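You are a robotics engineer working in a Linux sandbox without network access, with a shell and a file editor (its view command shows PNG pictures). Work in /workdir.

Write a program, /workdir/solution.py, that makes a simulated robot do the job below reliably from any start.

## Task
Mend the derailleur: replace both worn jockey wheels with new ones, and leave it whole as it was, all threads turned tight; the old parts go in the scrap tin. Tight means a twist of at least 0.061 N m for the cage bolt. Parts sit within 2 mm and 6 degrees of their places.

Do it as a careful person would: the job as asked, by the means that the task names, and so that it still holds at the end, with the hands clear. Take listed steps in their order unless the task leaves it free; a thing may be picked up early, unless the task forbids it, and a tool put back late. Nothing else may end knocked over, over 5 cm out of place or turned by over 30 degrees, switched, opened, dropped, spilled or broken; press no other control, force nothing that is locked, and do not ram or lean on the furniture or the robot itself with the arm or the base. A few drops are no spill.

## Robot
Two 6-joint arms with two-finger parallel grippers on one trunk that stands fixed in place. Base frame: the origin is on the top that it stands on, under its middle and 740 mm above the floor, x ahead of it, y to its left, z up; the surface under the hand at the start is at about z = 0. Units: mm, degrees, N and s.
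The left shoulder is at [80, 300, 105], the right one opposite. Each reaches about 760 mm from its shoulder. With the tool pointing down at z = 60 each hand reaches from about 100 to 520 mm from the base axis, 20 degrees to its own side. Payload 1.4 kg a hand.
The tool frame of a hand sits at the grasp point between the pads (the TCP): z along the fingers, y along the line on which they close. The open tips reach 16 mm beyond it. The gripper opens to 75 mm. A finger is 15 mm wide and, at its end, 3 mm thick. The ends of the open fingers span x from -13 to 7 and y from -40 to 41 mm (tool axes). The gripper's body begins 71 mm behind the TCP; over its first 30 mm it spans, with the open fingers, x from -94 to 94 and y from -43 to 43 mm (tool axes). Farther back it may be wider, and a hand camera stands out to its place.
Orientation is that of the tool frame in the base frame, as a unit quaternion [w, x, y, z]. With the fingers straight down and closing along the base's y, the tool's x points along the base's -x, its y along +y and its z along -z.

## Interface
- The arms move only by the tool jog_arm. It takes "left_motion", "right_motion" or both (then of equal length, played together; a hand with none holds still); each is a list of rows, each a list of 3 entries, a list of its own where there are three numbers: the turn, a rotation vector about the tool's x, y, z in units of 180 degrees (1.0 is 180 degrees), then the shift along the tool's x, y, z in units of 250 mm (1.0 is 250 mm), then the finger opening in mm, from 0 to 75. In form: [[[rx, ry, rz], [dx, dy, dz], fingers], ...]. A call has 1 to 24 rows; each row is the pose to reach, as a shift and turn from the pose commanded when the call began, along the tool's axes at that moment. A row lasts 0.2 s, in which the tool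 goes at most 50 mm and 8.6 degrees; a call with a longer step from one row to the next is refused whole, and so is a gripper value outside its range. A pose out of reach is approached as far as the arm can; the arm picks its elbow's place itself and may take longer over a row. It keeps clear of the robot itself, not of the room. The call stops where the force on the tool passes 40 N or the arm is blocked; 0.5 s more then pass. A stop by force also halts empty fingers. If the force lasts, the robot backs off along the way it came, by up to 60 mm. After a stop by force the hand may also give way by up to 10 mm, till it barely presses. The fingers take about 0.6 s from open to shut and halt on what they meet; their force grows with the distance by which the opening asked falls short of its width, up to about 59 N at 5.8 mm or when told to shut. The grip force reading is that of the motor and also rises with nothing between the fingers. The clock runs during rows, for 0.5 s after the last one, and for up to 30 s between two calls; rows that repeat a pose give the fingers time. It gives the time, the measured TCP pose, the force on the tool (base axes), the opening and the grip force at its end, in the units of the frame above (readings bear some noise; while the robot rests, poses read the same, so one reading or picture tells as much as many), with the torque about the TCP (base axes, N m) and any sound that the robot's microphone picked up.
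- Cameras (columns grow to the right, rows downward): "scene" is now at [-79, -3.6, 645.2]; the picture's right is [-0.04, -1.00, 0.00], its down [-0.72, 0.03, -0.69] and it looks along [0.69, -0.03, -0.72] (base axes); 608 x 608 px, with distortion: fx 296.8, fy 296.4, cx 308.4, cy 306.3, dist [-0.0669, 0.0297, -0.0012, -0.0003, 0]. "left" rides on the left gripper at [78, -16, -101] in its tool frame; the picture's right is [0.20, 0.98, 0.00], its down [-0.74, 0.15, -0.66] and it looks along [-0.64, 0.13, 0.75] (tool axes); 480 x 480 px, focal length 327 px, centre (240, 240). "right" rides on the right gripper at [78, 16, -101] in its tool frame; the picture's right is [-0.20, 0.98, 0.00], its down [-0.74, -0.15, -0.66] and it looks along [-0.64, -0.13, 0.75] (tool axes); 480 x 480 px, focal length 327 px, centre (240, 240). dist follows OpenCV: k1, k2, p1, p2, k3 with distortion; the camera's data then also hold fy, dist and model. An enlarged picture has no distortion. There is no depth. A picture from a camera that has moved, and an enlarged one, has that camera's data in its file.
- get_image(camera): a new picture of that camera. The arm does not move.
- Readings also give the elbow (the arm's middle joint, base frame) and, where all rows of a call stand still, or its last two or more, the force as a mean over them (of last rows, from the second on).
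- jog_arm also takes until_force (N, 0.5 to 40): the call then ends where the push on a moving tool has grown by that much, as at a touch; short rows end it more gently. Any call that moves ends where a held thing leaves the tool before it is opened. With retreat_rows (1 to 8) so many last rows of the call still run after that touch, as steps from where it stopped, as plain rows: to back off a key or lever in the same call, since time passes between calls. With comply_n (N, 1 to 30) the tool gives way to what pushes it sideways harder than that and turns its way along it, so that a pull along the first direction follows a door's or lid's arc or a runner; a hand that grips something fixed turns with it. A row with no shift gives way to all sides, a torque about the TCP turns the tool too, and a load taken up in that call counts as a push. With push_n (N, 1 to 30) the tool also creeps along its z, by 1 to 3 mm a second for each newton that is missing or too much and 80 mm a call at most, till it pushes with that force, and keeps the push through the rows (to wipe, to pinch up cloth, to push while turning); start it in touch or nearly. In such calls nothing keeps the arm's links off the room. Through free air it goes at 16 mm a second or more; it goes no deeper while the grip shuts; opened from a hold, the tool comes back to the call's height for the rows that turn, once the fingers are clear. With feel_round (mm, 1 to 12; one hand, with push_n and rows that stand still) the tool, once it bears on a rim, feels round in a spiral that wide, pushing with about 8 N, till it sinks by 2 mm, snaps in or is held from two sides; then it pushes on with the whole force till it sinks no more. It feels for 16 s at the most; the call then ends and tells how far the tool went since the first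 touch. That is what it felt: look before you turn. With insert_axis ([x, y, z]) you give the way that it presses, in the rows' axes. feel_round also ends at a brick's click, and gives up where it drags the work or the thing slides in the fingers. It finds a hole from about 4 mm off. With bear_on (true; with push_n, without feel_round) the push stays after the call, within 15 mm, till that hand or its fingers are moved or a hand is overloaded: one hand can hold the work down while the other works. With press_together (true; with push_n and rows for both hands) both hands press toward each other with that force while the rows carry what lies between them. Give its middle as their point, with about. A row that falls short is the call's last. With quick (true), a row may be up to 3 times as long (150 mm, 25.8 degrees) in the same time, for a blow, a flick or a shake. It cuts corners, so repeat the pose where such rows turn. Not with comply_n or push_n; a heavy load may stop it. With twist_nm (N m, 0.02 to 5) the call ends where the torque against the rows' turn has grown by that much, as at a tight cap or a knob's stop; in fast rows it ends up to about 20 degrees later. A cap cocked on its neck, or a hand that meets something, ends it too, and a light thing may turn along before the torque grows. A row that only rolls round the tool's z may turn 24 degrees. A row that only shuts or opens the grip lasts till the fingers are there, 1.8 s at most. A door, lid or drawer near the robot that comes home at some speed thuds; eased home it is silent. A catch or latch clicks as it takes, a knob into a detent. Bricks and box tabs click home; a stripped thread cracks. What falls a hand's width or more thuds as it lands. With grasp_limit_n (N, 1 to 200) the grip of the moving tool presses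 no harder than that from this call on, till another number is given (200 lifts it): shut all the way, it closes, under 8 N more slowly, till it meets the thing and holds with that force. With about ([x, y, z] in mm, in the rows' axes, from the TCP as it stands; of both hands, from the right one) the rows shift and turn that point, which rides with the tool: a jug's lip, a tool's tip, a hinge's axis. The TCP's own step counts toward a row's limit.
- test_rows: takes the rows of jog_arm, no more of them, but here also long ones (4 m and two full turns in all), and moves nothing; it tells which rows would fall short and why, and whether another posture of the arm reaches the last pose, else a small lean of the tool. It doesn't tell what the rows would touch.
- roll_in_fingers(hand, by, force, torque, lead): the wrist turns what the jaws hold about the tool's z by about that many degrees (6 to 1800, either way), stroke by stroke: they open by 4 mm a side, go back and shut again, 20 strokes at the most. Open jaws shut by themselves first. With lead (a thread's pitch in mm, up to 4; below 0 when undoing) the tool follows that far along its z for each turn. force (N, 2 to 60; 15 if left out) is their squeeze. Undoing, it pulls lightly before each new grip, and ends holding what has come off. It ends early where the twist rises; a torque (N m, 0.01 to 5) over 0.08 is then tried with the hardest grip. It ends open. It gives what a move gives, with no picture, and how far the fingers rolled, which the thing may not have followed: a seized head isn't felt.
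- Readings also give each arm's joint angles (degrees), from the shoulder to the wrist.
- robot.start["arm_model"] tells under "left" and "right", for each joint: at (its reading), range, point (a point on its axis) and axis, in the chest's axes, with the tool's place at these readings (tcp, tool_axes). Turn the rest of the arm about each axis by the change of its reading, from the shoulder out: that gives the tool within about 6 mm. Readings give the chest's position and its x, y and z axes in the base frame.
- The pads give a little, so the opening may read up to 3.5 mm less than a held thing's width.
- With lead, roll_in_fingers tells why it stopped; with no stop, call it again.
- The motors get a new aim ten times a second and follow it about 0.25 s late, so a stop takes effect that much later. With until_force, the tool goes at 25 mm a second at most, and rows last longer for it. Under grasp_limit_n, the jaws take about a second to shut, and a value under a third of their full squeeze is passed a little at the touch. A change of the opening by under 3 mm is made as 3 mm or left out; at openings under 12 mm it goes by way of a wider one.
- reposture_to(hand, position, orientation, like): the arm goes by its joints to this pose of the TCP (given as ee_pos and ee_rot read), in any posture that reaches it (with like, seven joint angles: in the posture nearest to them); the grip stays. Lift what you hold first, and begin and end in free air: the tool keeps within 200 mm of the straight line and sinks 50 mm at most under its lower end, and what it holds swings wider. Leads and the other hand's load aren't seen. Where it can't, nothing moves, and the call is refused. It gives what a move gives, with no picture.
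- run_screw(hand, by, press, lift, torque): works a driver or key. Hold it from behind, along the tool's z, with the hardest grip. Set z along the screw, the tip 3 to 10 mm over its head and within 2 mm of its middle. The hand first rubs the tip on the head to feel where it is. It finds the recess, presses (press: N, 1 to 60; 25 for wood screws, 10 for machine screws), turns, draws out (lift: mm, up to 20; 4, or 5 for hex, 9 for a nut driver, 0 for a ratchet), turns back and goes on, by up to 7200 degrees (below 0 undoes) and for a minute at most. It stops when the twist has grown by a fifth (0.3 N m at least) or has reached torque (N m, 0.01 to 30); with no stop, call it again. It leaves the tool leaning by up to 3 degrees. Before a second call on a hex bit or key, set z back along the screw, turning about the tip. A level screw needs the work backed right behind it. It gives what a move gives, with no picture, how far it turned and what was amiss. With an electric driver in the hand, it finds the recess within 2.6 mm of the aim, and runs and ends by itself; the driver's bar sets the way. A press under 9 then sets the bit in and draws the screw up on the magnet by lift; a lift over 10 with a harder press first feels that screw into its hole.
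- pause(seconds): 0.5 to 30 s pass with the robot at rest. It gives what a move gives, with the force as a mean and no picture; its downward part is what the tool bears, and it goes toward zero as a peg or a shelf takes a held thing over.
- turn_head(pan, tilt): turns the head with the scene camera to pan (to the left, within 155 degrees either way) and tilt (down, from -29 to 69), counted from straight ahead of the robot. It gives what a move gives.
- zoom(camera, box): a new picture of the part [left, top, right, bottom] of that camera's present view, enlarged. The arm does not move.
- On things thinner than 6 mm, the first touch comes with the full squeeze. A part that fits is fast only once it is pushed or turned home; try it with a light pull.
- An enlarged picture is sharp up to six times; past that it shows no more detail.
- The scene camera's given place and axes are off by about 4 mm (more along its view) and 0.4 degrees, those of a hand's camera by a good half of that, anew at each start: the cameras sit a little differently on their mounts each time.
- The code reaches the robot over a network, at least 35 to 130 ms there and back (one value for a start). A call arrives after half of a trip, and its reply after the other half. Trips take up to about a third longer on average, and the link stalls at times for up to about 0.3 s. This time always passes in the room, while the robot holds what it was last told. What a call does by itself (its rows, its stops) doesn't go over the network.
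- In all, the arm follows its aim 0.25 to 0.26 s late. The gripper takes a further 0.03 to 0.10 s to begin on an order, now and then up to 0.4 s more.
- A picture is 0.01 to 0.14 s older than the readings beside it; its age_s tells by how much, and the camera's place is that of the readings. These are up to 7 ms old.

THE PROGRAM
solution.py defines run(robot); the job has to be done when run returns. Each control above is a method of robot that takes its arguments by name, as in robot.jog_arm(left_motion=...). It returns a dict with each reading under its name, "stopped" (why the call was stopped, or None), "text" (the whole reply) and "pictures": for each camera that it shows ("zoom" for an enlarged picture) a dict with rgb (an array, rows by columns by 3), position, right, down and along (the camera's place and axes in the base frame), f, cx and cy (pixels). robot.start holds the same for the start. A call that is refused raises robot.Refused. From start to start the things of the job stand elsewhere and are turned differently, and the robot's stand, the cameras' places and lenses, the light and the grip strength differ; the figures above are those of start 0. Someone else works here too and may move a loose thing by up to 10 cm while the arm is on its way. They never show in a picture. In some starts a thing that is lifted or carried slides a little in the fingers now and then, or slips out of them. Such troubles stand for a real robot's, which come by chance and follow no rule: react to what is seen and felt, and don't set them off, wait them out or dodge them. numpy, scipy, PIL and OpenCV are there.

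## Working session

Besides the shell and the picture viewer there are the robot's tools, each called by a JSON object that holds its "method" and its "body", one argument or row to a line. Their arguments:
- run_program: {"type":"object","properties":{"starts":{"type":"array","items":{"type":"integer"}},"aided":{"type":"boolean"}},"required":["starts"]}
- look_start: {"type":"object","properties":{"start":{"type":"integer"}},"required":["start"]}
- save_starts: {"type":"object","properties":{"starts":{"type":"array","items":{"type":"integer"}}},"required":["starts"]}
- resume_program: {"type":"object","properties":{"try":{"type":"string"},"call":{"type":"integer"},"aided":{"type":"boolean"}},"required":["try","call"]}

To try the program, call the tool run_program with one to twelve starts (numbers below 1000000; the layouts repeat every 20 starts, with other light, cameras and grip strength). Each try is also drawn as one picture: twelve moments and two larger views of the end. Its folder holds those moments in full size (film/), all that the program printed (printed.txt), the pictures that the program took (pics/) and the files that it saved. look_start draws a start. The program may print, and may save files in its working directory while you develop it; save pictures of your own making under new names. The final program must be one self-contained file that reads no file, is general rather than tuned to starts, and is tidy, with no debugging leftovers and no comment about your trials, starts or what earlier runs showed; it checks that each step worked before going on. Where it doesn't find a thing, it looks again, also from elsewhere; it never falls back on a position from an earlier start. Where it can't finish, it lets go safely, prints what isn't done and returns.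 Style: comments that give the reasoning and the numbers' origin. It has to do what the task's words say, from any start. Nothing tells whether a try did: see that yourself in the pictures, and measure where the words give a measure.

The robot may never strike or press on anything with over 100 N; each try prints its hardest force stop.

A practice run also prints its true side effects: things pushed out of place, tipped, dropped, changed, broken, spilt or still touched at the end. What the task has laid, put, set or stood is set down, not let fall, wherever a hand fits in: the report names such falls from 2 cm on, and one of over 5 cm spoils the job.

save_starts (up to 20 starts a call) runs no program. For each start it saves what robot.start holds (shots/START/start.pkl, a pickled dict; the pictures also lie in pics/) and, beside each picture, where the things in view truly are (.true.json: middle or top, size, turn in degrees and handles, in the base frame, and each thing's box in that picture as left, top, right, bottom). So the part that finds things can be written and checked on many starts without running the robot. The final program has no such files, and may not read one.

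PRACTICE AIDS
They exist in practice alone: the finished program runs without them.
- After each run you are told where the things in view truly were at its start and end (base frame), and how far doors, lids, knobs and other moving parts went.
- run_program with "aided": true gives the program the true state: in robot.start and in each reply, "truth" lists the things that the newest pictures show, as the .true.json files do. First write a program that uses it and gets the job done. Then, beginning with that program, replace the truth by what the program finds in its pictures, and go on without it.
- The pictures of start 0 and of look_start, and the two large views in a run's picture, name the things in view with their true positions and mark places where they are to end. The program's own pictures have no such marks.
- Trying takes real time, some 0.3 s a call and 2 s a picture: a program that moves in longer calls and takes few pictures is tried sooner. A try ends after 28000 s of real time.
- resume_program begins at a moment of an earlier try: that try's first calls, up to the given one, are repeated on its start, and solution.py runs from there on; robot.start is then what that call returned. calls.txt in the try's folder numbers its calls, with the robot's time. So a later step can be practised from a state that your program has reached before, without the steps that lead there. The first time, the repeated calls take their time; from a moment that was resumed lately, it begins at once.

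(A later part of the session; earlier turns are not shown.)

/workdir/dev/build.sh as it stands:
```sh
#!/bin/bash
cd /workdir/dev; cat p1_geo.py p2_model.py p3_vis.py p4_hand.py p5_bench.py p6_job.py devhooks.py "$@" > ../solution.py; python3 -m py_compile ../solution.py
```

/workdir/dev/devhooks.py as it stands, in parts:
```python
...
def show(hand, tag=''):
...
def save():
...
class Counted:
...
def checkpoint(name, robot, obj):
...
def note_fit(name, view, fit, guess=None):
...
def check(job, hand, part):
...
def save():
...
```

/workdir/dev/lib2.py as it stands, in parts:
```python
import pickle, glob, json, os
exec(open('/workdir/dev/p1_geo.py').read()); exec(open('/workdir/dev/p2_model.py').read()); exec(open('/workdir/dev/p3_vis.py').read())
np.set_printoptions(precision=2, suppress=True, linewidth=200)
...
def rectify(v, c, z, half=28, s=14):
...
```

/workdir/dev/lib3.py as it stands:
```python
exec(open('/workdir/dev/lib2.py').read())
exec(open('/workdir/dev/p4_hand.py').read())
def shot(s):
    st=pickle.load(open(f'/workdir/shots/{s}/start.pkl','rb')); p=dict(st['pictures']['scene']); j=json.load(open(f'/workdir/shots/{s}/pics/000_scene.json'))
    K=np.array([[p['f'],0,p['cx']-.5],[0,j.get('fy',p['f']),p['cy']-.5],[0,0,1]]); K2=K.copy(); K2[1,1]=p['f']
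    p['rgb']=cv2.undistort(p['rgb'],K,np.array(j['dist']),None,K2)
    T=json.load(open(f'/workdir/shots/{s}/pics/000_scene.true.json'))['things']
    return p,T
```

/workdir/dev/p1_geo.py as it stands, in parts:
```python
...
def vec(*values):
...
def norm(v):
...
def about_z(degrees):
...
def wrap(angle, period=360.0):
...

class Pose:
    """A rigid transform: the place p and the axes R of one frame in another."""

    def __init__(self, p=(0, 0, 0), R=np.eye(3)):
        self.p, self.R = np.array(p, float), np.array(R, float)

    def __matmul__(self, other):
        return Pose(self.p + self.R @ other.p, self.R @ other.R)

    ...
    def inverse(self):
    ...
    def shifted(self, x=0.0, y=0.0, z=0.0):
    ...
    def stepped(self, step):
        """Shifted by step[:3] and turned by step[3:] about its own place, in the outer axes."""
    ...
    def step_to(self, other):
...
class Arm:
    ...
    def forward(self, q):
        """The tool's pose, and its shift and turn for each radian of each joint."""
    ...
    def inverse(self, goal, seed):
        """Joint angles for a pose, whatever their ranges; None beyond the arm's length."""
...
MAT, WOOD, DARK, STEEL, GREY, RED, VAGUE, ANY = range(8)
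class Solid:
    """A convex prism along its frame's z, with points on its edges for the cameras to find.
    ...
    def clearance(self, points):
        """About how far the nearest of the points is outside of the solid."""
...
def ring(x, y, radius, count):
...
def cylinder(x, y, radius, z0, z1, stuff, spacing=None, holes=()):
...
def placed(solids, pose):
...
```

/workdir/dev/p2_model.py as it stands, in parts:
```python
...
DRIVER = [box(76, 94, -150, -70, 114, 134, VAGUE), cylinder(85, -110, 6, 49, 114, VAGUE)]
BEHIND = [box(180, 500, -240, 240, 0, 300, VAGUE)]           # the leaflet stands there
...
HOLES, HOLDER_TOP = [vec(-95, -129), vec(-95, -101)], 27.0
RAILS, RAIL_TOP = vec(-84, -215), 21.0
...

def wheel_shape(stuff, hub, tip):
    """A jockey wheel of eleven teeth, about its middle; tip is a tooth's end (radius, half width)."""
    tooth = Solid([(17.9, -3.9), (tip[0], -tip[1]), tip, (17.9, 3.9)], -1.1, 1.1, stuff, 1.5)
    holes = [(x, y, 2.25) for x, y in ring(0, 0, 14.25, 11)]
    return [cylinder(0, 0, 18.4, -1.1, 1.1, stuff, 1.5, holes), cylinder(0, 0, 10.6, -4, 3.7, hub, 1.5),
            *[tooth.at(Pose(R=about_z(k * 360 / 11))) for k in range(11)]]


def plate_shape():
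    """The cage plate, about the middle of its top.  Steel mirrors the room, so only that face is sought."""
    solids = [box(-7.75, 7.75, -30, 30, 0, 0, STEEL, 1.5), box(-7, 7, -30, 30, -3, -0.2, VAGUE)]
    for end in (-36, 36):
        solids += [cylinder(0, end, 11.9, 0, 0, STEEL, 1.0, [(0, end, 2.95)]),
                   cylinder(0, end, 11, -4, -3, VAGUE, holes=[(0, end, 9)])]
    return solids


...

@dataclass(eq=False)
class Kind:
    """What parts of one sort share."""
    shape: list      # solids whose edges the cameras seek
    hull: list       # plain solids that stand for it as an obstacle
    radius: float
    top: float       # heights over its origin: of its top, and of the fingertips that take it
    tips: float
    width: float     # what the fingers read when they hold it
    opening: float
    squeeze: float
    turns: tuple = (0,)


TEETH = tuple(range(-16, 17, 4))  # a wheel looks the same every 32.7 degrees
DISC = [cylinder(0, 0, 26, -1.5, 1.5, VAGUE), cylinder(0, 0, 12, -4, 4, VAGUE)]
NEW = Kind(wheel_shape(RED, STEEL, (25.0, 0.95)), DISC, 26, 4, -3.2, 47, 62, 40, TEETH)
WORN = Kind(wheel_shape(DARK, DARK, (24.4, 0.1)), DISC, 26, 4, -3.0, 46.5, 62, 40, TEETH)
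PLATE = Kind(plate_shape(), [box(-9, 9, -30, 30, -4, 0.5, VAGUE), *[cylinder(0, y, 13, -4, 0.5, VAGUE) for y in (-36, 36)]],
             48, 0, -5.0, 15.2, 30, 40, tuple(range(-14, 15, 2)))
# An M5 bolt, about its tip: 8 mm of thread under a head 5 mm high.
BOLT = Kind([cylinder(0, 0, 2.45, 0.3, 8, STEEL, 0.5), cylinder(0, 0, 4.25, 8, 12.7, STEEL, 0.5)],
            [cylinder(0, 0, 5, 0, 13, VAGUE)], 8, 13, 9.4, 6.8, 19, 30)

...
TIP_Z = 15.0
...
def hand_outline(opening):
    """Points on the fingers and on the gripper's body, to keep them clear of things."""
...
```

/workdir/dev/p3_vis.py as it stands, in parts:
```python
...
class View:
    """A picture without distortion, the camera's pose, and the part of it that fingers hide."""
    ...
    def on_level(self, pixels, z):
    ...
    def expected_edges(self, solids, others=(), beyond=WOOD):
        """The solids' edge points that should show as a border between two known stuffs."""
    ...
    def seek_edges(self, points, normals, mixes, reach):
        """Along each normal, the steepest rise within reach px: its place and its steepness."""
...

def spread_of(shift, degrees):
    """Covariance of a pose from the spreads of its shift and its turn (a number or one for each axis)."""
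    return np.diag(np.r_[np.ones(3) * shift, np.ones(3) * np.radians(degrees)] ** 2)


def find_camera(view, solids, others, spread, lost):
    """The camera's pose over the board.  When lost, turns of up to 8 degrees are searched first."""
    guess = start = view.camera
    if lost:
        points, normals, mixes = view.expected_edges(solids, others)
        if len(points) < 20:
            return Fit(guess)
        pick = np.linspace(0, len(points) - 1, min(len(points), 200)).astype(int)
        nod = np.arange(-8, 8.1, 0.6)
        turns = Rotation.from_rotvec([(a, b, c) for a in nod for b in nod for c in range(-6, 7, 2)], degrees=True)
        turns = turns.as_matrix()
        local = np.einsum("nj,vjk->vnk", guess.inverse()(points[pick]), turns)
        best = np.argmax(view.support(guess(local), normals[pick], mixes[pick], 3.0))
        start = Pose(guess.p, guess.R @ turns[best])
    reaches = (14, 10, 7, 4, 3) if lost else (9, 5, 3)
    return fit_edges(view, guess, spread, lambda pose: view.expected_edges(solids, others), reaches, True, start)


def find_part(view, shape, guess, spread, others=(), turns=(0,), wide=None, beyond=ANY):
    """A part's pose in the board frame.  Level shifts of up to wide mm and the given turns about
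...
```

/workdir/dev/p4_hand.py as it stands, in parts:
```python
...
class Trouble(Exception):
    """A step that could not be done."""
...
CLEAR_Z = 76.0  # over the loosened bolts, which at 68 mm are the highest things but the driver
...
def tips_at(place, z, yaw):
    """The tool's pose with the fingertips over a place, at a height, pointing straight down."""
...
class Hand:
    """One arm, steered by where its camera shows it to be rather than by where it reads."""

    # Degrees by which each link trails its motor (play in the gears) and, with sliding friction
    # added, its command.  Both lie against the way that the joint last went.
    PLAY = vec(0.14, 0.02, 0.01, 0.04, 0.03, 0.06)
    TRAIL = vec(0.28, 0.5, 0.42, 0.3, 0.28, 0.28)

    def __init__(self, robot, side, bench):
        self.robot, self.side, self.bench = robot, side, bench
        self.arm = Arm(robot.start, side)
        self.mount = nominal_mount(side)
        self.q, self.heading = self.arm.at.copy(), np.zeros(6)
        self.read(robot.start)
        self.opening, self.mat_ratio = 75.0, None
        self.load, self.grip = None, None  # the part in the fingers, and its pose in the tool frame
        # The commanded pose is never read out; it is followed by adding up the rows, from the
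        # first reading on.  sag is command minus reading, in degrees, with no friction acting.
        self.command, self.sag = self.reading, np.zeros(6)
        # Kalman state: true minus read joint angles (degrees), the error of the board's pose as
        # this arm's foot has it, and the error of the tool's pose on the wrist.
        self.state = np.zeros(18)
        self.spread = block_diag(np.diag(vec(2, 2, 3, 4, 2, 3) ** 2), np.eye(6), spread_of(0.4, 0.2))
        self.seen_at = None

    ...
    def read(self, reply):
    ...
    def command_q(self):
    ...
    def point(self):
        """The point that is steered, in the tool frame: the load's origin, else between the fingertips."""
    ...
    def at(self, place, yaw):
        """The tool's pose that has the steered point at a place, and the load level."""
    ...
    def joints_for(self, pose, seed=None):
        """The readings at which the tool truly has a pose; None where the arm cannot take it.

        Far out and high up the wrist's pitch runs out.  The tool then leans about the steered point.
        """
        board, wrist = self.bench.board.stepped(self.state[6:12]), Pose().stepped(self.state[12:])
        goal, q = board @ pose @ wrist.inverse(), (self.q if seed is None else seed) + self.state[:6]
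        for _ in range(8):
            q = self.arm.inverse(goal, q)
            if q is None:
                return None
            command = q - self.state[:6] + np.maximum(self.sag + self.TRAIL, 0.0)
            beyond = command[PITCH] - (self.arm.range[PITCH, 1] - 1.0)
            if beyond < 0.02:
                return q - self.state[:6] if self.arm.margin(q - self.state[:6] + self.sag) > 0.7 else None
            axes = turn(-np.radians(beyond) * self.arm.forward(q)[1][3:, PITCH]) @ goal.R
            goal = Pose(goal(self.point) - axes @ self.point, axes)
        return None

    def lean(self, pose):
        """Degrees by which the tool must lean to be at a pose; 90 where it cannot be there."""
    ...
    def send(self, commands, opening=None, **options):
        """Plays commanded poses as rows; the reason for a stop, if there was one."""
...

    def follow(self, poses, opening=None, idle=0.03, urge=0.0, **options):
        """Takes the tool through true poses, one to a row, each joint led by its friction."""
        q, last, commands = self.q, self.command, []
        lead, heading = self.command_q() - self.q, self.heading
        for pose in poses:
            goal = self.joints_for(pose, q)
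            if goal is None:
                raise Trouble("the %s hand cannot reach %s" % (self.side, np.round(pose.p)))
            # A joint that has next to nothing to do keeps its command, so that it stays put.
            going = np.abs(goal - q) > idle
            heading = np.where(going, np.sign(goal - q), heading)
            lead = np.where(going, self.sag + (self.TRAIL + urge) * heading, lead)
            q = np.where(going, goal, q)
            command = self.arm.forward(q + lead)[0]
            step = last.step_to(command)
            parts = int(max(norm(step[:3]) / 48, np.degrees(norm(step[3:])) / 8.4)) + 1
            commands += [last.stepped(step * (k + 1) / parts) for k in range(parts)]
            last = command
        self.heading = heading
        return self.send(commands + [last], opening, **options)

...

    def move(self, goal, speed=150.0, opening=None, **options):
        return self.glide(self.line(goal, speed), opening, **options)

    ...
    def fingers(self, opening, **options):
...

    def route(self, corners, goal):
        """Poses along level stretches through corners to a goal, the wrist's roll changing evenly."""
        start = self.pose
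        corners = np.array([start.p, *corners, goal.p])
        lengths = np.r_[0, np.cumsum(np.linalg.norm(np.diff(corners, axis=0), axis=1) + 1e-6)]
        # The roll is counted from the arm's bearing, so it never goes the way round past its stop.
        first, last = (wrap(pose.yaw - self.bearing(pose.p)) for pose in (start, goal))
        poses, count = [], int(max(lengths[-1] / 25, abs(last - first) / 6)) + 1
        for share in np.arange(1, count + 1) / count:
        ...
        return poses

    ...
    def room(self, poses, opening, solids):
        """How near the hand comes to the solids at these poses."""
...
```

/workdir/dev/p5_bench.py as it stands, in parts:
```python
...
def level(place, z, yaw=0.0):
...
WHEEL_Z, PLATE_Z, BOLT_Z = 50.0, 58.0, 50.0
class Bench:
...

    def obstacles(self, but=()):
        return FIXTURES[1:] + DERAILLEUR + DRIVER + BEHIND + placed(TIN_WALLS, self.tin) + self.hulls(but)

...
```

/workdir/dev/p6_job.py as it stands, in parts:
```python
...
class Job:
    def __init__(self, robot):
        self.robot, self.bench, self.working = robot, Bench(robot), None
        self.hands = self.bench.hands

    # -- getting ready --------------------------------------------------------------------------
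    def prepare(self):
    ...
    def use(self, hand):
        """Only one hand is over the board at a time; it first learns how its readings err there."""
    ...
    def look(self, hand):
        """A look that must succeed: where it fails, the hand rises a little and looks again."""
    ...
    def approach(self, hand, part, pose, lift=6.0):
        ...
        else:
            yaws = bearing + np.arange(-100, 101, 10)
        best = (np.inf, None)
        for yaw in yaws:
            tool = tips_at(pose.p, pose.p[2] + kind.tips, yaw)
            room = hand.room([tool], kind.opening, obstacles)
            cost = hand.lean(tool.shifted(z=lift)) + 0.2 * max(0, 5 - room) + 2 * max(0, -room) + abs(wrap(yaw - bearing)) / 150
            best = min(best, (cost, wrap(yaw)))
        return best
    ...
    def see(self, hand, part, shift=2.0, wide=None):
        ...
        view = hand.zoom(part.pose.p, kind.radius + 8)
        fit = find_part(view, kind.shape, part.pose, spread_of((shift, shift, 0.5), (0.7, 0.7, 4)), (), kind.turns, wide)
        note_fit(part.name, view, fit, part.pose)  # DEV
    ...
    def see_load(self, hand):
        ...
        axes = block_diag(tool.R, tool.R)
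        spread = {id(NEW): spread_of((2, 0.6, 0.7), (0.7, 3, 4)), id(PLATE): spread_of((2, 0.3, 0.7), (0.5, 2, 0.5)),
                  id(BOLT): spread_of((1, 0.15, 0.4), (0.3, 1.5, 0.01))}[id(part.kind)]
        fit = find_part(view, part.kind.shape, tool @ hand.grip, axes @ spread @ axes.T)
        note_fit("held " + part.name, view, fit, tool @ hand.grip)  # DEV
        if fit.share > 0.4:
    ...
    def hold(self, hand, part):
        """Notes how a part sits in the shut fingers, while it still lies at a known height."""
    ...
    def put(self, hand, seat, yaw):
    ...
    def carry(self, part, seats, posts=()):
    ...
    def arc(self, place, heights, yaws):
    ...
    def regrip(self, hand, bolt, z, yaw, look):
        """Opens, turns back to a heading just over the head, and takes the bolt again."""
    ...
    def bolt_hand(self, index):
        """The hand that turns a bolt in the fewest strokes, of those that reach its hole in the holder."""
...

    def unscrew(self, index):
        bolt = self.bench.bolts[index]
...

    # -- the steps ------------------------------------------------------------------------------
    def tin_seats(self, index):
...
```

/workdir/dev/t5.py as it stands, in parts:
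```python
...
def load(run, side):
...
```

```bash
cd /workdir/dev; python3 - <<'EOF'
import re
s=open('p4_hand.py').read()
a=s.index('    def follow(self'); b=s.index('    def move(self')
s=s[:a]+'''    def follow(self, poses, opening=None, idle=0.03, urge=0.0, rest=True, **options):
        """Takes the tool through true poses, one to a row, each joint led by its friction.

        With rest, the lead is taken back at the end: a joint that is left at the brink of sliding
        creeps on at every jolt.
        """
        q, last, commands = self.q, self.command, []
        lead, heading = self.command_q() - self.q, self.heading
        for pose in poses:
            goal = self.joints_for(pose, q)
            if goal is None:
                raise Trouble("the %s hand cannot reach %s" % (self.side, np.round(pose.p)))
            # A joint that has next to nothing to do keeps its command, so that it stays put.
            going = np.abs(goal - q) > idle
            heading = np.where(going, np.sign(goal - q), heading)
            lead = np.where(going, self.sag + (self.trail + urge) * heading, lead)
            q = np.where(going, goal, q)
            command = self.arm.forward(q + lead)[0]
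            step = last.step_to(command)
            parts = int(max(norm(step[:3]) / 48, np.degrees(norm(step[3:])) / 8.4)) + 1
            commands += [last.stepped(step * (k + 1) / parts) for k in range(parts)]
            last = command
        self.heading = heading
        ending = [last] * 2 + [self.arm.forward(q + self.sag)[0]] if rest else [last]
        return self.send(commands + ending, opening, **options)

    def line(self, goal, speed=150.0, start=None):
        """Poses on the straight way to a goal, at a speed in mm/s; a row lasts 0.2 s."""
        start = start or self.pose
        step = start.step_to(goal)
        count = int(max(norm(step[:3]) / (0.2 * speed), np.degrees(norm(step[3:])) / 7)) + 1
        return [start.stepped(step * (k + 1) / count) for k in range(count)]

    def glide(self, poses, opening=None, **options):
        """A move through free air; how far the joints that slid fall short tells their sag and friction."""
        before, start = self.q, ([self.pose] + poses)[-2]
        step = start.step_to(poses[-1])
        if norm(step[:3]) > 3:  # the soft arm overshoots unless it is eased to its stop
            poses = poses[:-1] + [start.stepped(step * share) for share in (0.6, 0.9, 1.0)]
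        stopped = self.follow(poses, opening, **options)
        if not stopped:
            short = np.clip(self.joints_for(poses[-1]) - self.q, -0.6, 0.6) * (np.abs(self.q - before) > 0.3)
            self.sag += 0.1 * short
            self.trail = np.clip(self.trail + 0.1 * short * self.heading, 0.5 * self.TRAIL, 2.5 * self.TRAIL)
        return stopped

'''+s[b:]
s=s.replace("self.command, self.sag = self.reading, np.zeros(6)","self.command, self.sag, self.trail = self.reading, np.zeros(6), self.TRAIL")
s=s.replace("TRAIL = vec(0.28, 0.5, 0.42, 0.3, 0.28, 0.28)","TRAIL = vec(0.3, 0.62, 0.45, 0.3, 0.28, 0.28)")
s=s.replace("np.maximum(self.sag + self.TRAIL, 0.0)","np.maximum(self.sag + self.TRAIL, 0.0)")
a=s.index('    def route(self'); 
s=s[:a]+'''    def route(self, corners, goal, turning):
        """Poses along level stretches through corners to a goal; turning is the part of the way, as
        two shares of it, over which the wrist's roll changes."""
        start = self.pose
        corners = np.array([start.p, *corners, goal.p])
        lengths = np.r_[0, np.cumsum(np.linalg.norm(np.diff(corners, axis=0), axis=1) + 1e-6)]
        # The roll is counted from the arm's bearing, so it never goes the way round past its stop.
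        first, last = (wrap(pose.yaw - self.bearing(pose.p)) for pose in (start, goal))
        poses, count = [], int(max(lengths[-1] / 22, abs(last - first) / 6 / (turning[1] - turning[0]))) + 1
        for share in np.arange(1, count + 1) / count:
            place = vec(*[np.interp(share * lengths[-1], lengths, column) for column in corners.T])
            yaw = self.bearing(place) + np.interp(share, turning, (first, last))
            poses.append(Pose(place, about_z(yaw - goal.yaw) @ goal.R))
        return poses

    def bearing(self, place):
        return self.arm.bearing(self.bench.board(place)) - self.bench.board.yaw

    def way_to(self, goal, opening):
        """The plainest way over the board that keeps 20 mm from the tall things, or else the least crowded."""
        (x0, y0, z0), (x1, y1, z1), outline = self.pose.p, goal.p, hand_outline(opening)
        ways = [[], [(x0, y1)], [(x1, y0)], [(-70, y0), (-70, y1)]]
        ways += [[(x0, y0 + aside), (-70, y0 + aside), (-70, y1)] for aside in (-30, 30)]
        ways += [[(-70, y0), (-70, y1 + aside), (x1, y1 + aside)] for aside in (-30, 30)]
        best = (np.inf, None)
        for way in ways:
            for turning in ((0, 1), (0, 0.4), (0.6, 1)):
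                poses = self.route([(*corner, max(z0, z1)) for corner in way], goal, turning)
                rooms = np.array([room_between(pose(outline), self.bench.tall()) for pose in poses])
                crowding = (np.maximum(0, 20 - rooms) ** 2).sum()
                if crowding == 0:
                    return poses
                best = min(best, (crowding + len(poses), poses), key=lambda pair: pair[0])
        return best[1]

    def travel(self, goal, opening=None):
        """Up over all that lies on the board, across and round the driver, and down to a goal."""
        here = self.pose
        height = CLEAR_Z + max(TIP_Z, self.point[2] + (4 if self.load and self.load.kind is not BOLT else 0))
        if norm(here.p[:2] - goal.p[:2]) < 8 and abs(wrap(here.yaw - goal.yaw)) < 10:
            stopped = self.move(goal, 60, opening)
        else:
            stopped = here.p[2] < height - 3 and self.move(here.shifted(z=height - here.p[2]), 80)
            above = goal.shifted(z=max(0.0, height - goal.p[2]))
            stopped = stopped or self.glide(self.way_to(above, max(self.width, opening or 0)), opening)
            if not stopped and above.p[2] > goal.p[2]:
                stopped = self.move(goal, 70)
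        if stopped:
            raise Trouble("the %s hand was stopped on its way (%s)" % (self.side, stopped))
'''
open('p4_hand.py','w').write(s)
s=open('p1_geo.py').read()
s+='''

def room_between(points, solids):
    return min(solid.clearance(points) for solid in solids)
'''
open('p1_geo.py','w').write(s)
s=open('p5_bench.py').read()
s=s.replace('''    def obstacles(self''','''    def tall(self):
        return DRIVER + BEHIND

    def obstacles(self''')
open('p5_bench.py','w').write(s)
s=open('p6_job.py').read()
s=s.replace('''            room = hand.room([tool], kind.opening, obstacles)
            cost = hand.lean(tool.shifted(z=lift)) + 0.2 * max(0, 5 - room) + 2 * max(0, -room) + abs(wrap(yaw - bearing)) / 150
''','''            room, headroom = (room_between(tool(outline), solids) for solids in (obstacles, self.bench.tall()))
            cost = (hand.lean(tool.shifted(z=lift)) + 0.2 * max(0, 5 - room) + 2 * max(0, -room)
                    + 0.03 * max(0, 30 - headroom) + abs(wrap(yaw - bearing)) / 150)
''').replace("        best = (np.inf, None)\n        for yaw in yaws:","        best, outline = (np.inf, None), hand_outline(kind.opening)\n        for yaw in yaws:")
open('p6_job.py','w').write(s)
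EOF
grep -n "fingers(" p*.py | head -20; cat lib2.py
```

```text
p3_vis.py:70:    def hide_fingers(self, tool, opening):
p4_hand.py:141:        view.hide_fingers(self.pose, self.width)
p4_hand.py:272:    def fingers(self, opening, **options):
p6_job.py:160:        hand.fingers(0, grasp_limit_n=part.kind.squeeze)
p6_job.py:163:            hand.fingers(part.kind.opening)
p6_job.py:235:        hand.fingers(part.kind.width + 11)
p6_job.py:259:        hand.fingers(BOLT.opening)
import pickle, glob, json, os
exec(open('/workdir/dev/p1_geo.py').read()); exec(open('/workdir/dev/p2_model.py').read()); exec(open('/workdir/dev/p3_vis.py').read())
np.set_printoptions(precision=2, suppress=True, linewidth=200)
def zoom_view(run, n, look):
    d=f'/workdir/runs/{run}'; l=pickle.load(open(d+'/looks.pkl','rb'))[look]
    j=json.load(open(f'{d}/pics/{n:03d}_zoom.json')); j['rgb']=cv2.imread(f'{d}/pics/{n:03d}_zoom.png')[...,::-1].copy()
    v=View(j,Pose(l['p'],l['R'])); v.tool=v.camera@Pose(l['mp'],l['mR']).inverse(); v.hide_fingers(v.tool,l['width']); return v
def rectify(v, c, z, half=28, s=14):
    g=(np.arange(2*half*s)+.5)/s-half; X,Y=np.meshgrid(g,g)
    P=np.stack([c[0]-Y,c[1]-X,np.full_like(X,z)],-1); u=v.project(P).astype(np.float32)
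    return cv2.remap(v.rgb,u[...,0],u[...,1],cv2.INTER_CUBIC)
```

View /workdir/runs/018_start0/fit003.jpg

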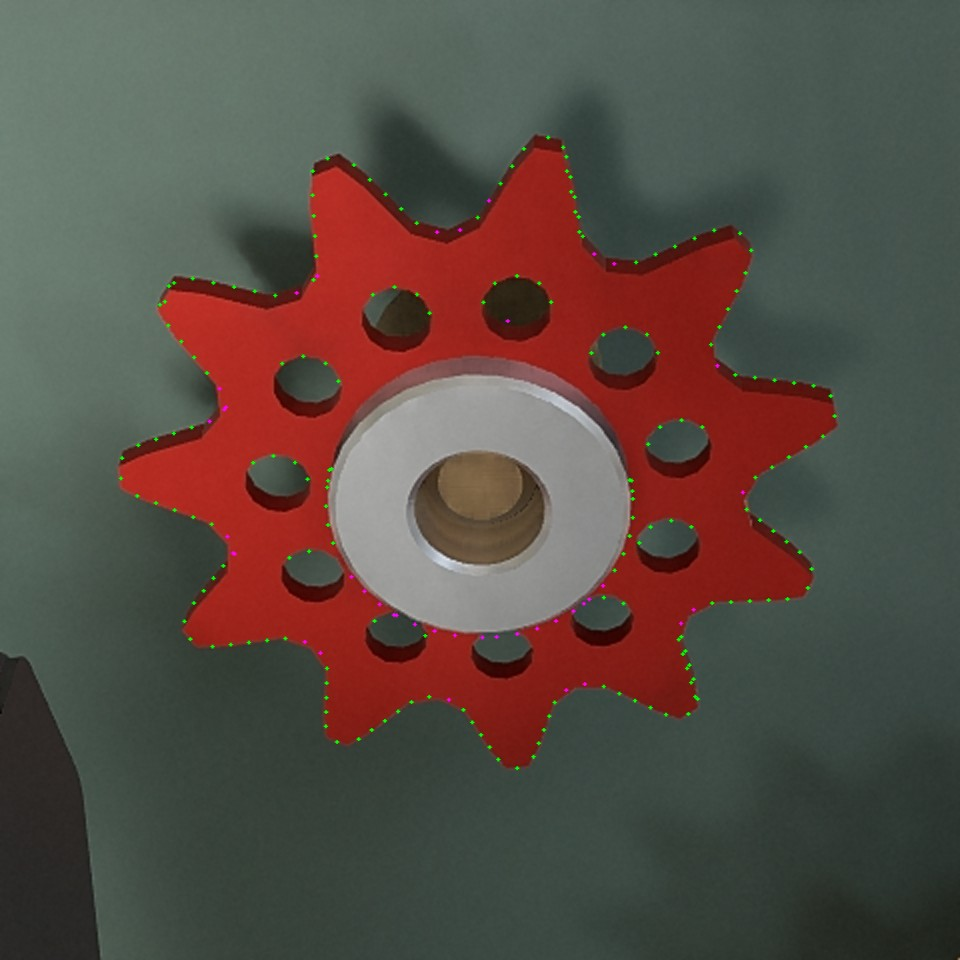

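```bash
cd /workdir/dev; cat >> lib3.py <<'EOF'
def fit_view(run, n):
    f=pickle.load(open(f'/workdir/runs/{run}/fits.pkl','rb'))[n]
    rgb=cv2.imdecode(f['rgb'],-1)
    v=View(dict(rgb=rgb,f=f['f'],cx=f['centre'][0]+.5,cy=f['centre'][1]+.5),Pose(f['cp'],f['cR']),f['ratio'])
    v.hidden=np.unpackbits(f['hidden'])[:v.hidden.size].reshape(v.hidden.shape)>0
    return v,Pose(f['p'],f['R']),(Pose(f['gp'],f['gR']) if f['gp'] is not None else None)
def draw(view, fits, name):
    im = cv2.resize(view.rgb, None, fx=2, fy=2, interpolation=cv2.INTER_CUBIC)
    for fit in fits:
        if hasattr(fit, 'pixels'):
            for u, g in zip(fit.pixels, fit.agree):
                cv2.circle(im, tuple(int(v) for v in np.round((u * 2 + .5) * 16)), 22, (0, 255, 0) if g else (255, 0, 255), -1, cv2.LINE_AA, 4)
    cv2.imwrite(name, im[..., ::-1])
EOF
cat > t17.py <<'EOF'
exec(open('/workdir/dev/lib3.py').read())
v,p,g=fit_view('018_start0',3)
g=Pose((p.p[0],p.p[1],25),about_z(p.yaw))
fit=find_part(v,NEW.shape,g,spread_of((3,3,.01),(.01,.01,4)),wide=2)
print(fit.pose.p,fit.agreeing,fit.share,v.camera.p)
P,N,M=v.expected_edges(placed(NEW.shape,fit.pose),(),ANY)
found,st=v.seek_edges(P,N,M,4)
own=fit.pose.inverse()(P); 
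# back-project found points to their level
Q=np.array([fit.pose.inverse()(v.on_level(f,z)[0]) for f,z in zip(found,P[:,2])])
r=np.linalg.norm(own[:,:2],axis=1); rq=np.linalg.norm(Q[:,:2],axis=1)
a=np.radians(wrap(np.degrees(np.arctan2(Q[:,1],Q[:,0])),360/11))
tooth=(r>18.3)&(st>0)
for lo in np.arange(18,25.5,.7):
    k=tooth&(rq*np.cos(a)>=lo)&(rq*np.cos(a)<lo+.7)
    print('%.1f'%lo,k.sum(),np.round(np.sort(np.abs(rq*np.sin(a))[k]),2))
hub=(r<11)&(st>0); print('hub',np.c_[own[hub,2],np.degrees(np.arctan2(own[hub,1],own[hub,0])),rq[hub]])
C=ring(0,0,14.25,11); h=(r>11)&(r<17)&(st>0); d=Q[h,None,:2]-C; k=np.linalg.norm(d,axis=2).argmin(1); print('holes',np.round(np.linalg.norm(d,axis=2).min(1),2))
cv2.imwrite('/workdir/pics/a.png',rectify(v,fit.pose.p,26.1,28,17)[...,::-1])
EOF
python3 t17.py
```

```text
[-69.83 145.11  25.  ] 159 0.691304347826087 [-122.85   83.4   156.18]
18.0 5 [4.51 4.56 4.58 4.59 4.6 ]
18.7 22 [3.26 3.53 3.66 3.67 3.67 3.71 3.72 3.74 3.84 3.84 3.85 3.88 3.89 3.9  3.9  3.92 3.92 3.94 3.95 3.96 3.98 4.01]
19.4 0 []
20.1 24 [2.89 2.9  2.92 2.92 2.93 2.94 2.94 2.96 2.98 3.08 3.1  3.1  3.11 3.13 3.13 3.14 3.14 3.15 3.17 3.19 3.2  3.2  3.2  3.28]
20.8 9 [2.4  2.42 2.44 2.45 2.45 2.46 2.47 2.48 2.5 ]
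21.5 15 [2.53 2.58 2.6  2.63 2.64 2.64 2.65 2.66 2.67 2.67 2.68 2.69 2.69 2.7  2.73]
22.2 20 [1.92 1.93 1.96 1.97 1.97 1.99 1.99 2.01 2.01 2.03 2.12 2.13 2.14 2.17 2.17 2.18 2.2  2.21 2.23 2.26]
22.9 4 [2.17 2.19 2.19 2.24]
23.6 24 [1.05 1.37 1.39 1.41 1.41 1.42 1.42 1.43 1.43 1.47 1.57 1.57 1.58 1.59 1.59 1.59 1.61 1.62 1.63 1.63 1.64 1.65 1.67 1.68]
24.3 1 [0.94]
25.0 21 [0.   0.   0.01 0.01 0.01 0.01 0.02 0.05 0.05 0.08 0.08 0.08 0.83 0.95 0.98 1.01 1.02 1.03 1.03 1.03 1.04]
hub [[   3.7     0.     10.5 ]
 [   3.7     8.18   10.53]
 [   3.7    16.36   10.47]
 [   3.7    24.55   10.39]
 [   3.7    32.73   10.5 ]
 [   3.7    40.91   10.52]
 [   3.7    49.09   10.54]
 [   3.7    65.45   10.47]
 [   3.7    73.64   10.44]
 [   3.7    81.82   10.51]
 [   3.7    90.     10.5 ]
 [   3.7    98.18   10.38]
 [   3.7   106.36   10.35]
 [   3.7   114.55   10.49]
 [   3.7   122.73   10.52]
 [   3.7   130.91   10.56]
 [   3.7   139.09   10.53]
 [   3.7   147.27   10.52]
 [   3.7   155.45   10.55]
 [   3.7   163.64   10.58]
 [   3.7   -49.09   10.59]
 [   3.7   -40.91   10.56]
 [   3.7   -32.73   10.55]
 [   3.7   -24.55   10.58]
 [   3.7   -16.36   10.55]
 [  -4.   -130.91   10.26]
 [   1.22  155.09   10.46]
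 [   2.6   155.09   10.53]
 [   1.22  -39.89   10.47]
 [   2.6   -39.89   10.54]]
holes [2.17 2.19 2.2  2.58 2.21 2.4  2.22 2.18 2.5  2.19 2.19 2.29 2.28 2.21 2.18 2.24 2.28 2.18 2.2  2.2  2.27 2.28 2.27 2.18 2.16 2.23 2.27 2.24 2.16 2.22 2.23 2.29 2.19 2.23 2.21 2.25 2.18 2.21 2.23
 2.43 2.42 2.48 2.62]
```

```bash
cd /workdir/dev; cat > t17.py <<'EOF'
exec(open('/workdir/dev/lib3.py').read())
from scipy.optimize import minimize
v,p,g=fit_view('018_start0',3)
def shape(x):
    r0,w0,r1,w1,t,hub,ht,hr,hp=x
    tooth = Solid([(r0, -w0), (r1, -w1), (r1,w1), (r0, w0)], -t, t, RED, 1.5)
    holes = [(x, y, hr) for x, y in ring(0, 0, hp, 11)]
    return [cylinder(0, 0, r0+.5, -t, t, RED, None, holes), cylinder(0, 0, hub, -4, ht, STEEL, 1.5), cylinder(0, 0, 16.9, -t, t, RED, 1.5, holes),
            *[tooth.at(Pose(R=about_z(k * 360 / 11))) for k in range(11)]]
pose=Pose((-69.83,145.11,25),about_z(p.yaw))
x=np.array([17.9,4.2,25.1,1.0,1.1,10.5,3.7,2.22,14.25])
for it in range(4):
    fit=find_part(v,shape(x),pose,spread_of((3,3,.01),(.5,.5,4)),wide=1); pose=fit.pose
    P,N,M=v.expected_edges(placed(shape(x),pose),(),ANY); found,st=v.seek_edges(P,N,M,4)
    own=pose.inverse()(P); Q=np.array([pose.inverse()(v.on_level(f,z)[0]) for f,z in zip(found,P[:,2])])
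    r=np.linalg.norm(own[:,:2],axis=1); rq=np.linalg.norm(Q[:,:2],axis=1); a=np.radians(wrap(np.degrees(np.arctan2(Q[:,1],Q[:,0])),360/11))
    ao=np.radians(wrap(np.degrees(np.arctan2(own[:,1],own[:,0])),360/11))
    fl=(r>18.6)&(r*np.cos(ao)<x[2]-.2)&(st>0)
    for sg in (1,-1):
        k=fl&(own[:,2]*sg>1); c=np.polyfit((rq*np.cos(a))[k],np.abs(rq*np.sin(a))[k],1); print(sg,k.sum(),np.polyval(c,[17.9,25.1]),np.std(np.polyval(c,(rq*np.cos(a))[k])-np.abs(rq*np.sin(a))[k]))
    tip=(r*np.cos(ao)>x[2]-.01)&(st>0)&(np.abs(r*np.sin(ao))<.5); print('tip',np.c_[own[tip,2],(rq*np.cos(a))[tip]].T)
    print(it,pose.p,pose.tilt,fit.agreeing,fit.share)
    c=np.polyfit((rq*np.cos(a))[fl],np.abs(rq*np.sin(a))[fl],1); x[2]=np.median((rq*np.cos(a))[tip]); x[1],x[3]=np.polyval(c,[17.9,x[2]]); print(x)
f2=find_part(v,shape(x),pose,spread_of((3,3,3),(.5,.5,4))); print('free z',f2.pose.p,f2.agreeing,f2.share)
draw(v,[fit],'/workdir/pics/a.jpg')
EOF
python3 t17.py
```

```text
1 70 [4.29 1.1 ] 0.09619878239850742
-1 46 [4.16 0.91] 0.12617002984565318
tip [[ 1.1   1.1   1.1   1.1   1.1   1.1  -1.1  -1.1  -1.1  -1.1   1.1 ]
 [25.32 25.29 25.3  25.31 25.33 25.3  25.24 25.18 25.18 25.15 25.31]]
0 [-69.77 145.15  25.  ] 0.32885913638309394 201 0.9571428571428572
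[17.9   4.25 25.3   0.93  1.1  10.5   3.7   2.22 14.25]
1 70 [4.3  1.08] 0.09152072739581538
-1 47 [4.18 0.91] 0.12013675928886945
tip [[ 1.1   1.1   1.1   1.1   1.1   1.1  -1.1  -1.1  -1.1   1.1  -1.1   1.1 ]
 [25.32 25.3  25.3  25.29 25.34 25.31 25.25 25.2  25.21 25.41 25.14 25.31]]
1 [-69.77 145.16  25.  ] 0.29167675186508435 203 0.9712918660287081
[17.9   4.25 25.3   0.92  1.1  10.5   3.7   2.22 14.25]
1 70 [4.3  1.08] 0.09381303524780016
-1 48 [4.16 0.92] 0.11728057308327278
tip [[ 1.1   1.1   1.1   1.1   1.1   1.1  -1.1  -1.1  -1.1   1.1  -1.1   1.1 ]
 [25.32 25.3  25.3  25.3  25.31 25.31 25.25 25.21 25.19 25.4  25.15 25.31]]
2 [-69.77 145.16  25.  ] 0.3222243142114005 203 0.9666666666666667
[17.9   4.25 25.3   0.92  1.1  10.5   3.7   2.22 14.25]
1 70 [4.3  1.08] 0.09471638445535516
-1 48 [4.16 0.91] 0.12163969715333414
tip [[ 1.1   1.1   1.1   1.1   1.1   1.1  -1.1  -1.1  -1.1   1.1  -1.1   1.1 ]
 [25.32 25.3  25.3  25.29 25.33 25.31 25.26 25.2  25.2  25.41 25.14 25.31]]
3 [-69.77 145.16  25.  ] 0.3121443034966556 203 0.9712918660287081
[17.9   4.24 25.3   0.92  1.1  10.5   3.7   2.22 14.25]
free z [-69.73 145.21  24.9 ] 202 0.9665071770334929
```

```bash
cd /workdir/dev; python3 - <<'EOF'
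s=open('p2_model.py').read()
a=s.index('def wheel_shape'); b=s.index('def plate_shape')
s=s[:a]+'''def wheel_shape(stuff, hub, root, tip):
    """A jockey wheel of eleven teeth, about its middle; root and tip are a tooth's (radius, half width)."""
    tooth = Solid([(root[0], -root[1]), (tip[0], -tip[1]), tip, root], -1.1, 1.1, stuff, 1.5)
    holes = [(x, y, 2.22) for x, y in ring(0, 0, 14.25, 11)]
    return [cylinder(0, 0, 18.4, -1.1, 1.1, stuff, 1.5, holes), cylinder(0, 0, 10.5, -4, 3.7, hub, 1.5),
            *[tooth.at(Pose(R=about_z(k * 360 / 11))) for k in range(11)]]


'''+s[b:]
s=s.replace("NEW = Kind(wheel_shape(RED, STEEL, (25.0, 0.95)), DISC, 26, 4, -3.2, 47, 62, 40, TEETH)","NEW = Kind(wheel_shape(RED, STEEL, (17.9, 4.25), (25.3, 0.93)), DISC, 26, 4, -4.3, 47.5, 62, 40,\n           spread_of((2, 0.6, 0.7), (0.7, 3, 4)), TEETH)")
s=s.replace("WORN = Kind(wheel_shape(DARK, DARK, (24.4, 0.1)), DISC, 26, 4, -3.0, 46.5, 62, 40, TEETH)","WORN = Kind(wheel_shape(DARK, DARK, (17.9, 3.9), (24.4, 0.1)), DISC, 26, 4, -4.0, 46.5, 62, 40, NEW.slide, TEETH)")
s=s.replace("48, 0, -5.0, 15.2, 30, 40, tuple(range(-14, 15, 2)))","48, 0, -5.0, 15.2, 30, 40, spread_of((2, 0.3, 0.7), (0.5, 2, 0.5)), tuple(range(-14, 15, 2)))")
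s=s.replace("8, 13, 9.4, 6.8, 19, 30)","8, 13, 9.6, 6.8, 19, 30, spread_of((1, 0.15, 0.4), (0.3, 1.5, 0.01)))")
s=s.replace("    squeeze: float\n","    squeeze: float\n    slide: np.ndarray  # how it may slide and swing between the pads: a covariance in tool axes\n")
open('p2_model.py','w').write(s)
s=open('p3_vis.py').read()
a=s.index('def spread_of'); b=s.index('def find_camera')
sp=s[a:b]; s=s[:a]+s[b:]
open('p3_vis.py','w').write(s)
s=open('p1_geo.py').read()
s=s.replace("class Pose:",sp+"class Pose:",1)
open('p1_geo.py','w').write(s)
s=open('p6_job.py').read()
a=s.index("        spread = {id(NEW)"); b=s.index('        note_fit("held')
s=s[:a]+"        fit = find_part(view, part.kind.shape, tool @ hand.grip, axes @ part.kind.slide @ axes.T)\n"+s[b:]
s=s.replace("spread_of((shift, shift, 0.5), (0.7, 0.7, 4))","spread_of((shift, shift, 0.3), (0.7, 0.7, 4))")
a=s.index("    def unscrew(self"); b=s.index("    # -- the steps")
s=s[:a]+'''    def tips_on(self, out):
        """The fingertips' height on a bolt that is so many degrees out: on its head, clear of the plate."""
        return PLATE_Z + 2.0 + np.clip(LEAD * out, 0.0, 4.0)

    def strokes(self, hand, index, yaws, target):
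        """Turns a bolt, stroke by stroke between two headings, till it is target degrees out; ends holding it."""
        bolt, sweep, first = self.bench.bolts[index], yaws[1] - yaws[0], True
        while (target - self.out[index]) * sweep > 0:
            heights = [self.tips_on(self.out[index] + turned) for turned in (0, sweep)]
            self.regrip(hand, bolt, heights[0], yaws[0], first)
            hand.follow(self.arc(bolt.pose.p, heights, yaws), rest=False)
            show(hand, "stroke %d" % self.out[index])  # DEV
            if first:
                hand.look()
            self.out[index], first = self.out[index] + sweep, False
        bolt.pose = level(bolt.pose.p, BOLT_Z + LEAD * np.clip(self.out[index], 0, THREAD))

    def let_go(self, hand):
        hand.fingers(BOLT.opening)
        hand.move(hand.pose.shifted(z=12), 40)

    def loosen(self, index, target):
        hand, low, high, _ = self.bolt_hand(index)
        self.use(hand)
        hand.travel(tips_at(self.bench.posts[index], PLATE_Z + 14, low), BOLT.opening)
        self.strokes(hand, index, (low, high), target)
        return hand

    def unscrew(self, index):
        bolt, yaw = self.bench.bolts[index], self.bolt_hand(index)[3]
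        hand = self.loosen(index, THREAD + 200)
        self.hold(hand, bolt)
        hand.move(hand.pose.shifted(z=10), 20)
        self.put(hand, Seat(level(HOLES[index], HOLDER_TOP - 8), 8), yaw)
        check(self, hand, bolt)  # DEV

'''+s[b:]
s=s.replace("        self.hands = self.bench.hands\n","        self.hands = self.bench.hands\n        self.out = [0.0, 0.0]  # degrees by which each bolt is undone\n")
s=s.replace('''@dataclass
class Seat:''','''LEAD = 0.8 / 360  # an M5 thread's rise in mm for each degree
THREAD = 2200.0   # degrees from tight to free: 4.9 mm of thread are in the post


@dataclass
class Seat:''')
open('p6_job.py','w').write(s)
EOF
cat > e16.py <<'EOF'
def run(robot):
    robot = Counted(robot)
    try:
        job = Job(robot); B = job.bench; job.prepare()
        job.let_go(job.loosen(0, 1050))
        job.unscrew(1); job.unscrew(0)
        checkpoint('bolts', robot, job)
        job.carry(B.plate, lambda: [Seat(level(RAILS, RAIL_TOP + 3))])
        for i in (0, 1): job.carry(B.worn[i], lambda: job.tin_seats(i))
        checkpoint('bare', robot, job)
        for i in (0, 1): job.carry(B.new[i], lambda: [Seat(level(B.posts[i], WHEEL_Z), 10)], [i])
        checkpoint('wheels', robot, job)
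        job.carry(B.plate, job.plate_seat, [0, 1])
        checkpoint('plated', robot, job)
    finally: save()
EOF
./build.sh e16.py
```

```text
(no output)
```

{"method": "run_program", "body": {
  "starts": [0],
  "aided": true
}}

```text
start 0: the program ran to its end; ended at 1081 s after 576 calls; force stops 0; side effects: none; picture: runs/023_start0/film.png
truly, at the start (base frame, mm): red jockey wheel middle [265.0, 90.0, 25.0], turned -90.0 degrees; red jockey wheel middle [265.0, 175.0, 25.0], turned -90.0 degrees; silver cage plate middle [295.0, -55.0, 56.0], turned -90.0 degrees; worn jockey wheel middle [295.0, -19.0, 50.0], turned -90.0 degrees; worn jockey wheel middle [295.0, -91.0, 50.0], turned -90.0 degrees; scrap tin top [380.0, -270.0, 13.0], turned -90.0 degrees; scrap tin middle [380.0, -270.0, 22.0], turned -90.0 degrees; yellow hex driver middle [420.0, -165.0, 71.0], turned -90.0 degrees; derailleur job board middle [335.0, -55.0, 25.0], turned -90.0 degrees; long-cage derailleur middle [349.0, -30.0, 32.0], turned -90.0 degrees; derailleur leaflet middle [594.0, -30.0, 133.0], turned -91.0 degrees
truly, at the end (base frame, mm): red jockey wheel middle [296.0, -91.0, 50.0], turned -72.0 degrees; red jockey wheel middle [296.0, -20.0, 50.0], turned -131.0 degrees; silver cage plate middle [295.0, -55.0, 56.0], turned -90.0 degrees; worn jockey wheel middle [412.0, -267.0, 17.0], turned -137.0 degrees; worn jockey wheel middle [359.0, -269.0, 17.0], turned -178.0 degrees; scrap tin top [380.0, -270.0, 13.0], turned -90.0 degrees; derailleur job board middle [335.0, -55.0, 25.0], turned -90.0 degrees; long-cage derailleur middle [349.0, -31.0, 32.0], turned -90.0 degrees; yellow hex driver middle [420.0, -165.0, 71.0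], turned -90.0 degrees; scrap tin middle [380.0, -270.0, 22.0], turned -90.0 degrees; derailleur leaflet middle [594.0, -30.0, 133.0], turned -91.0 degrees
```

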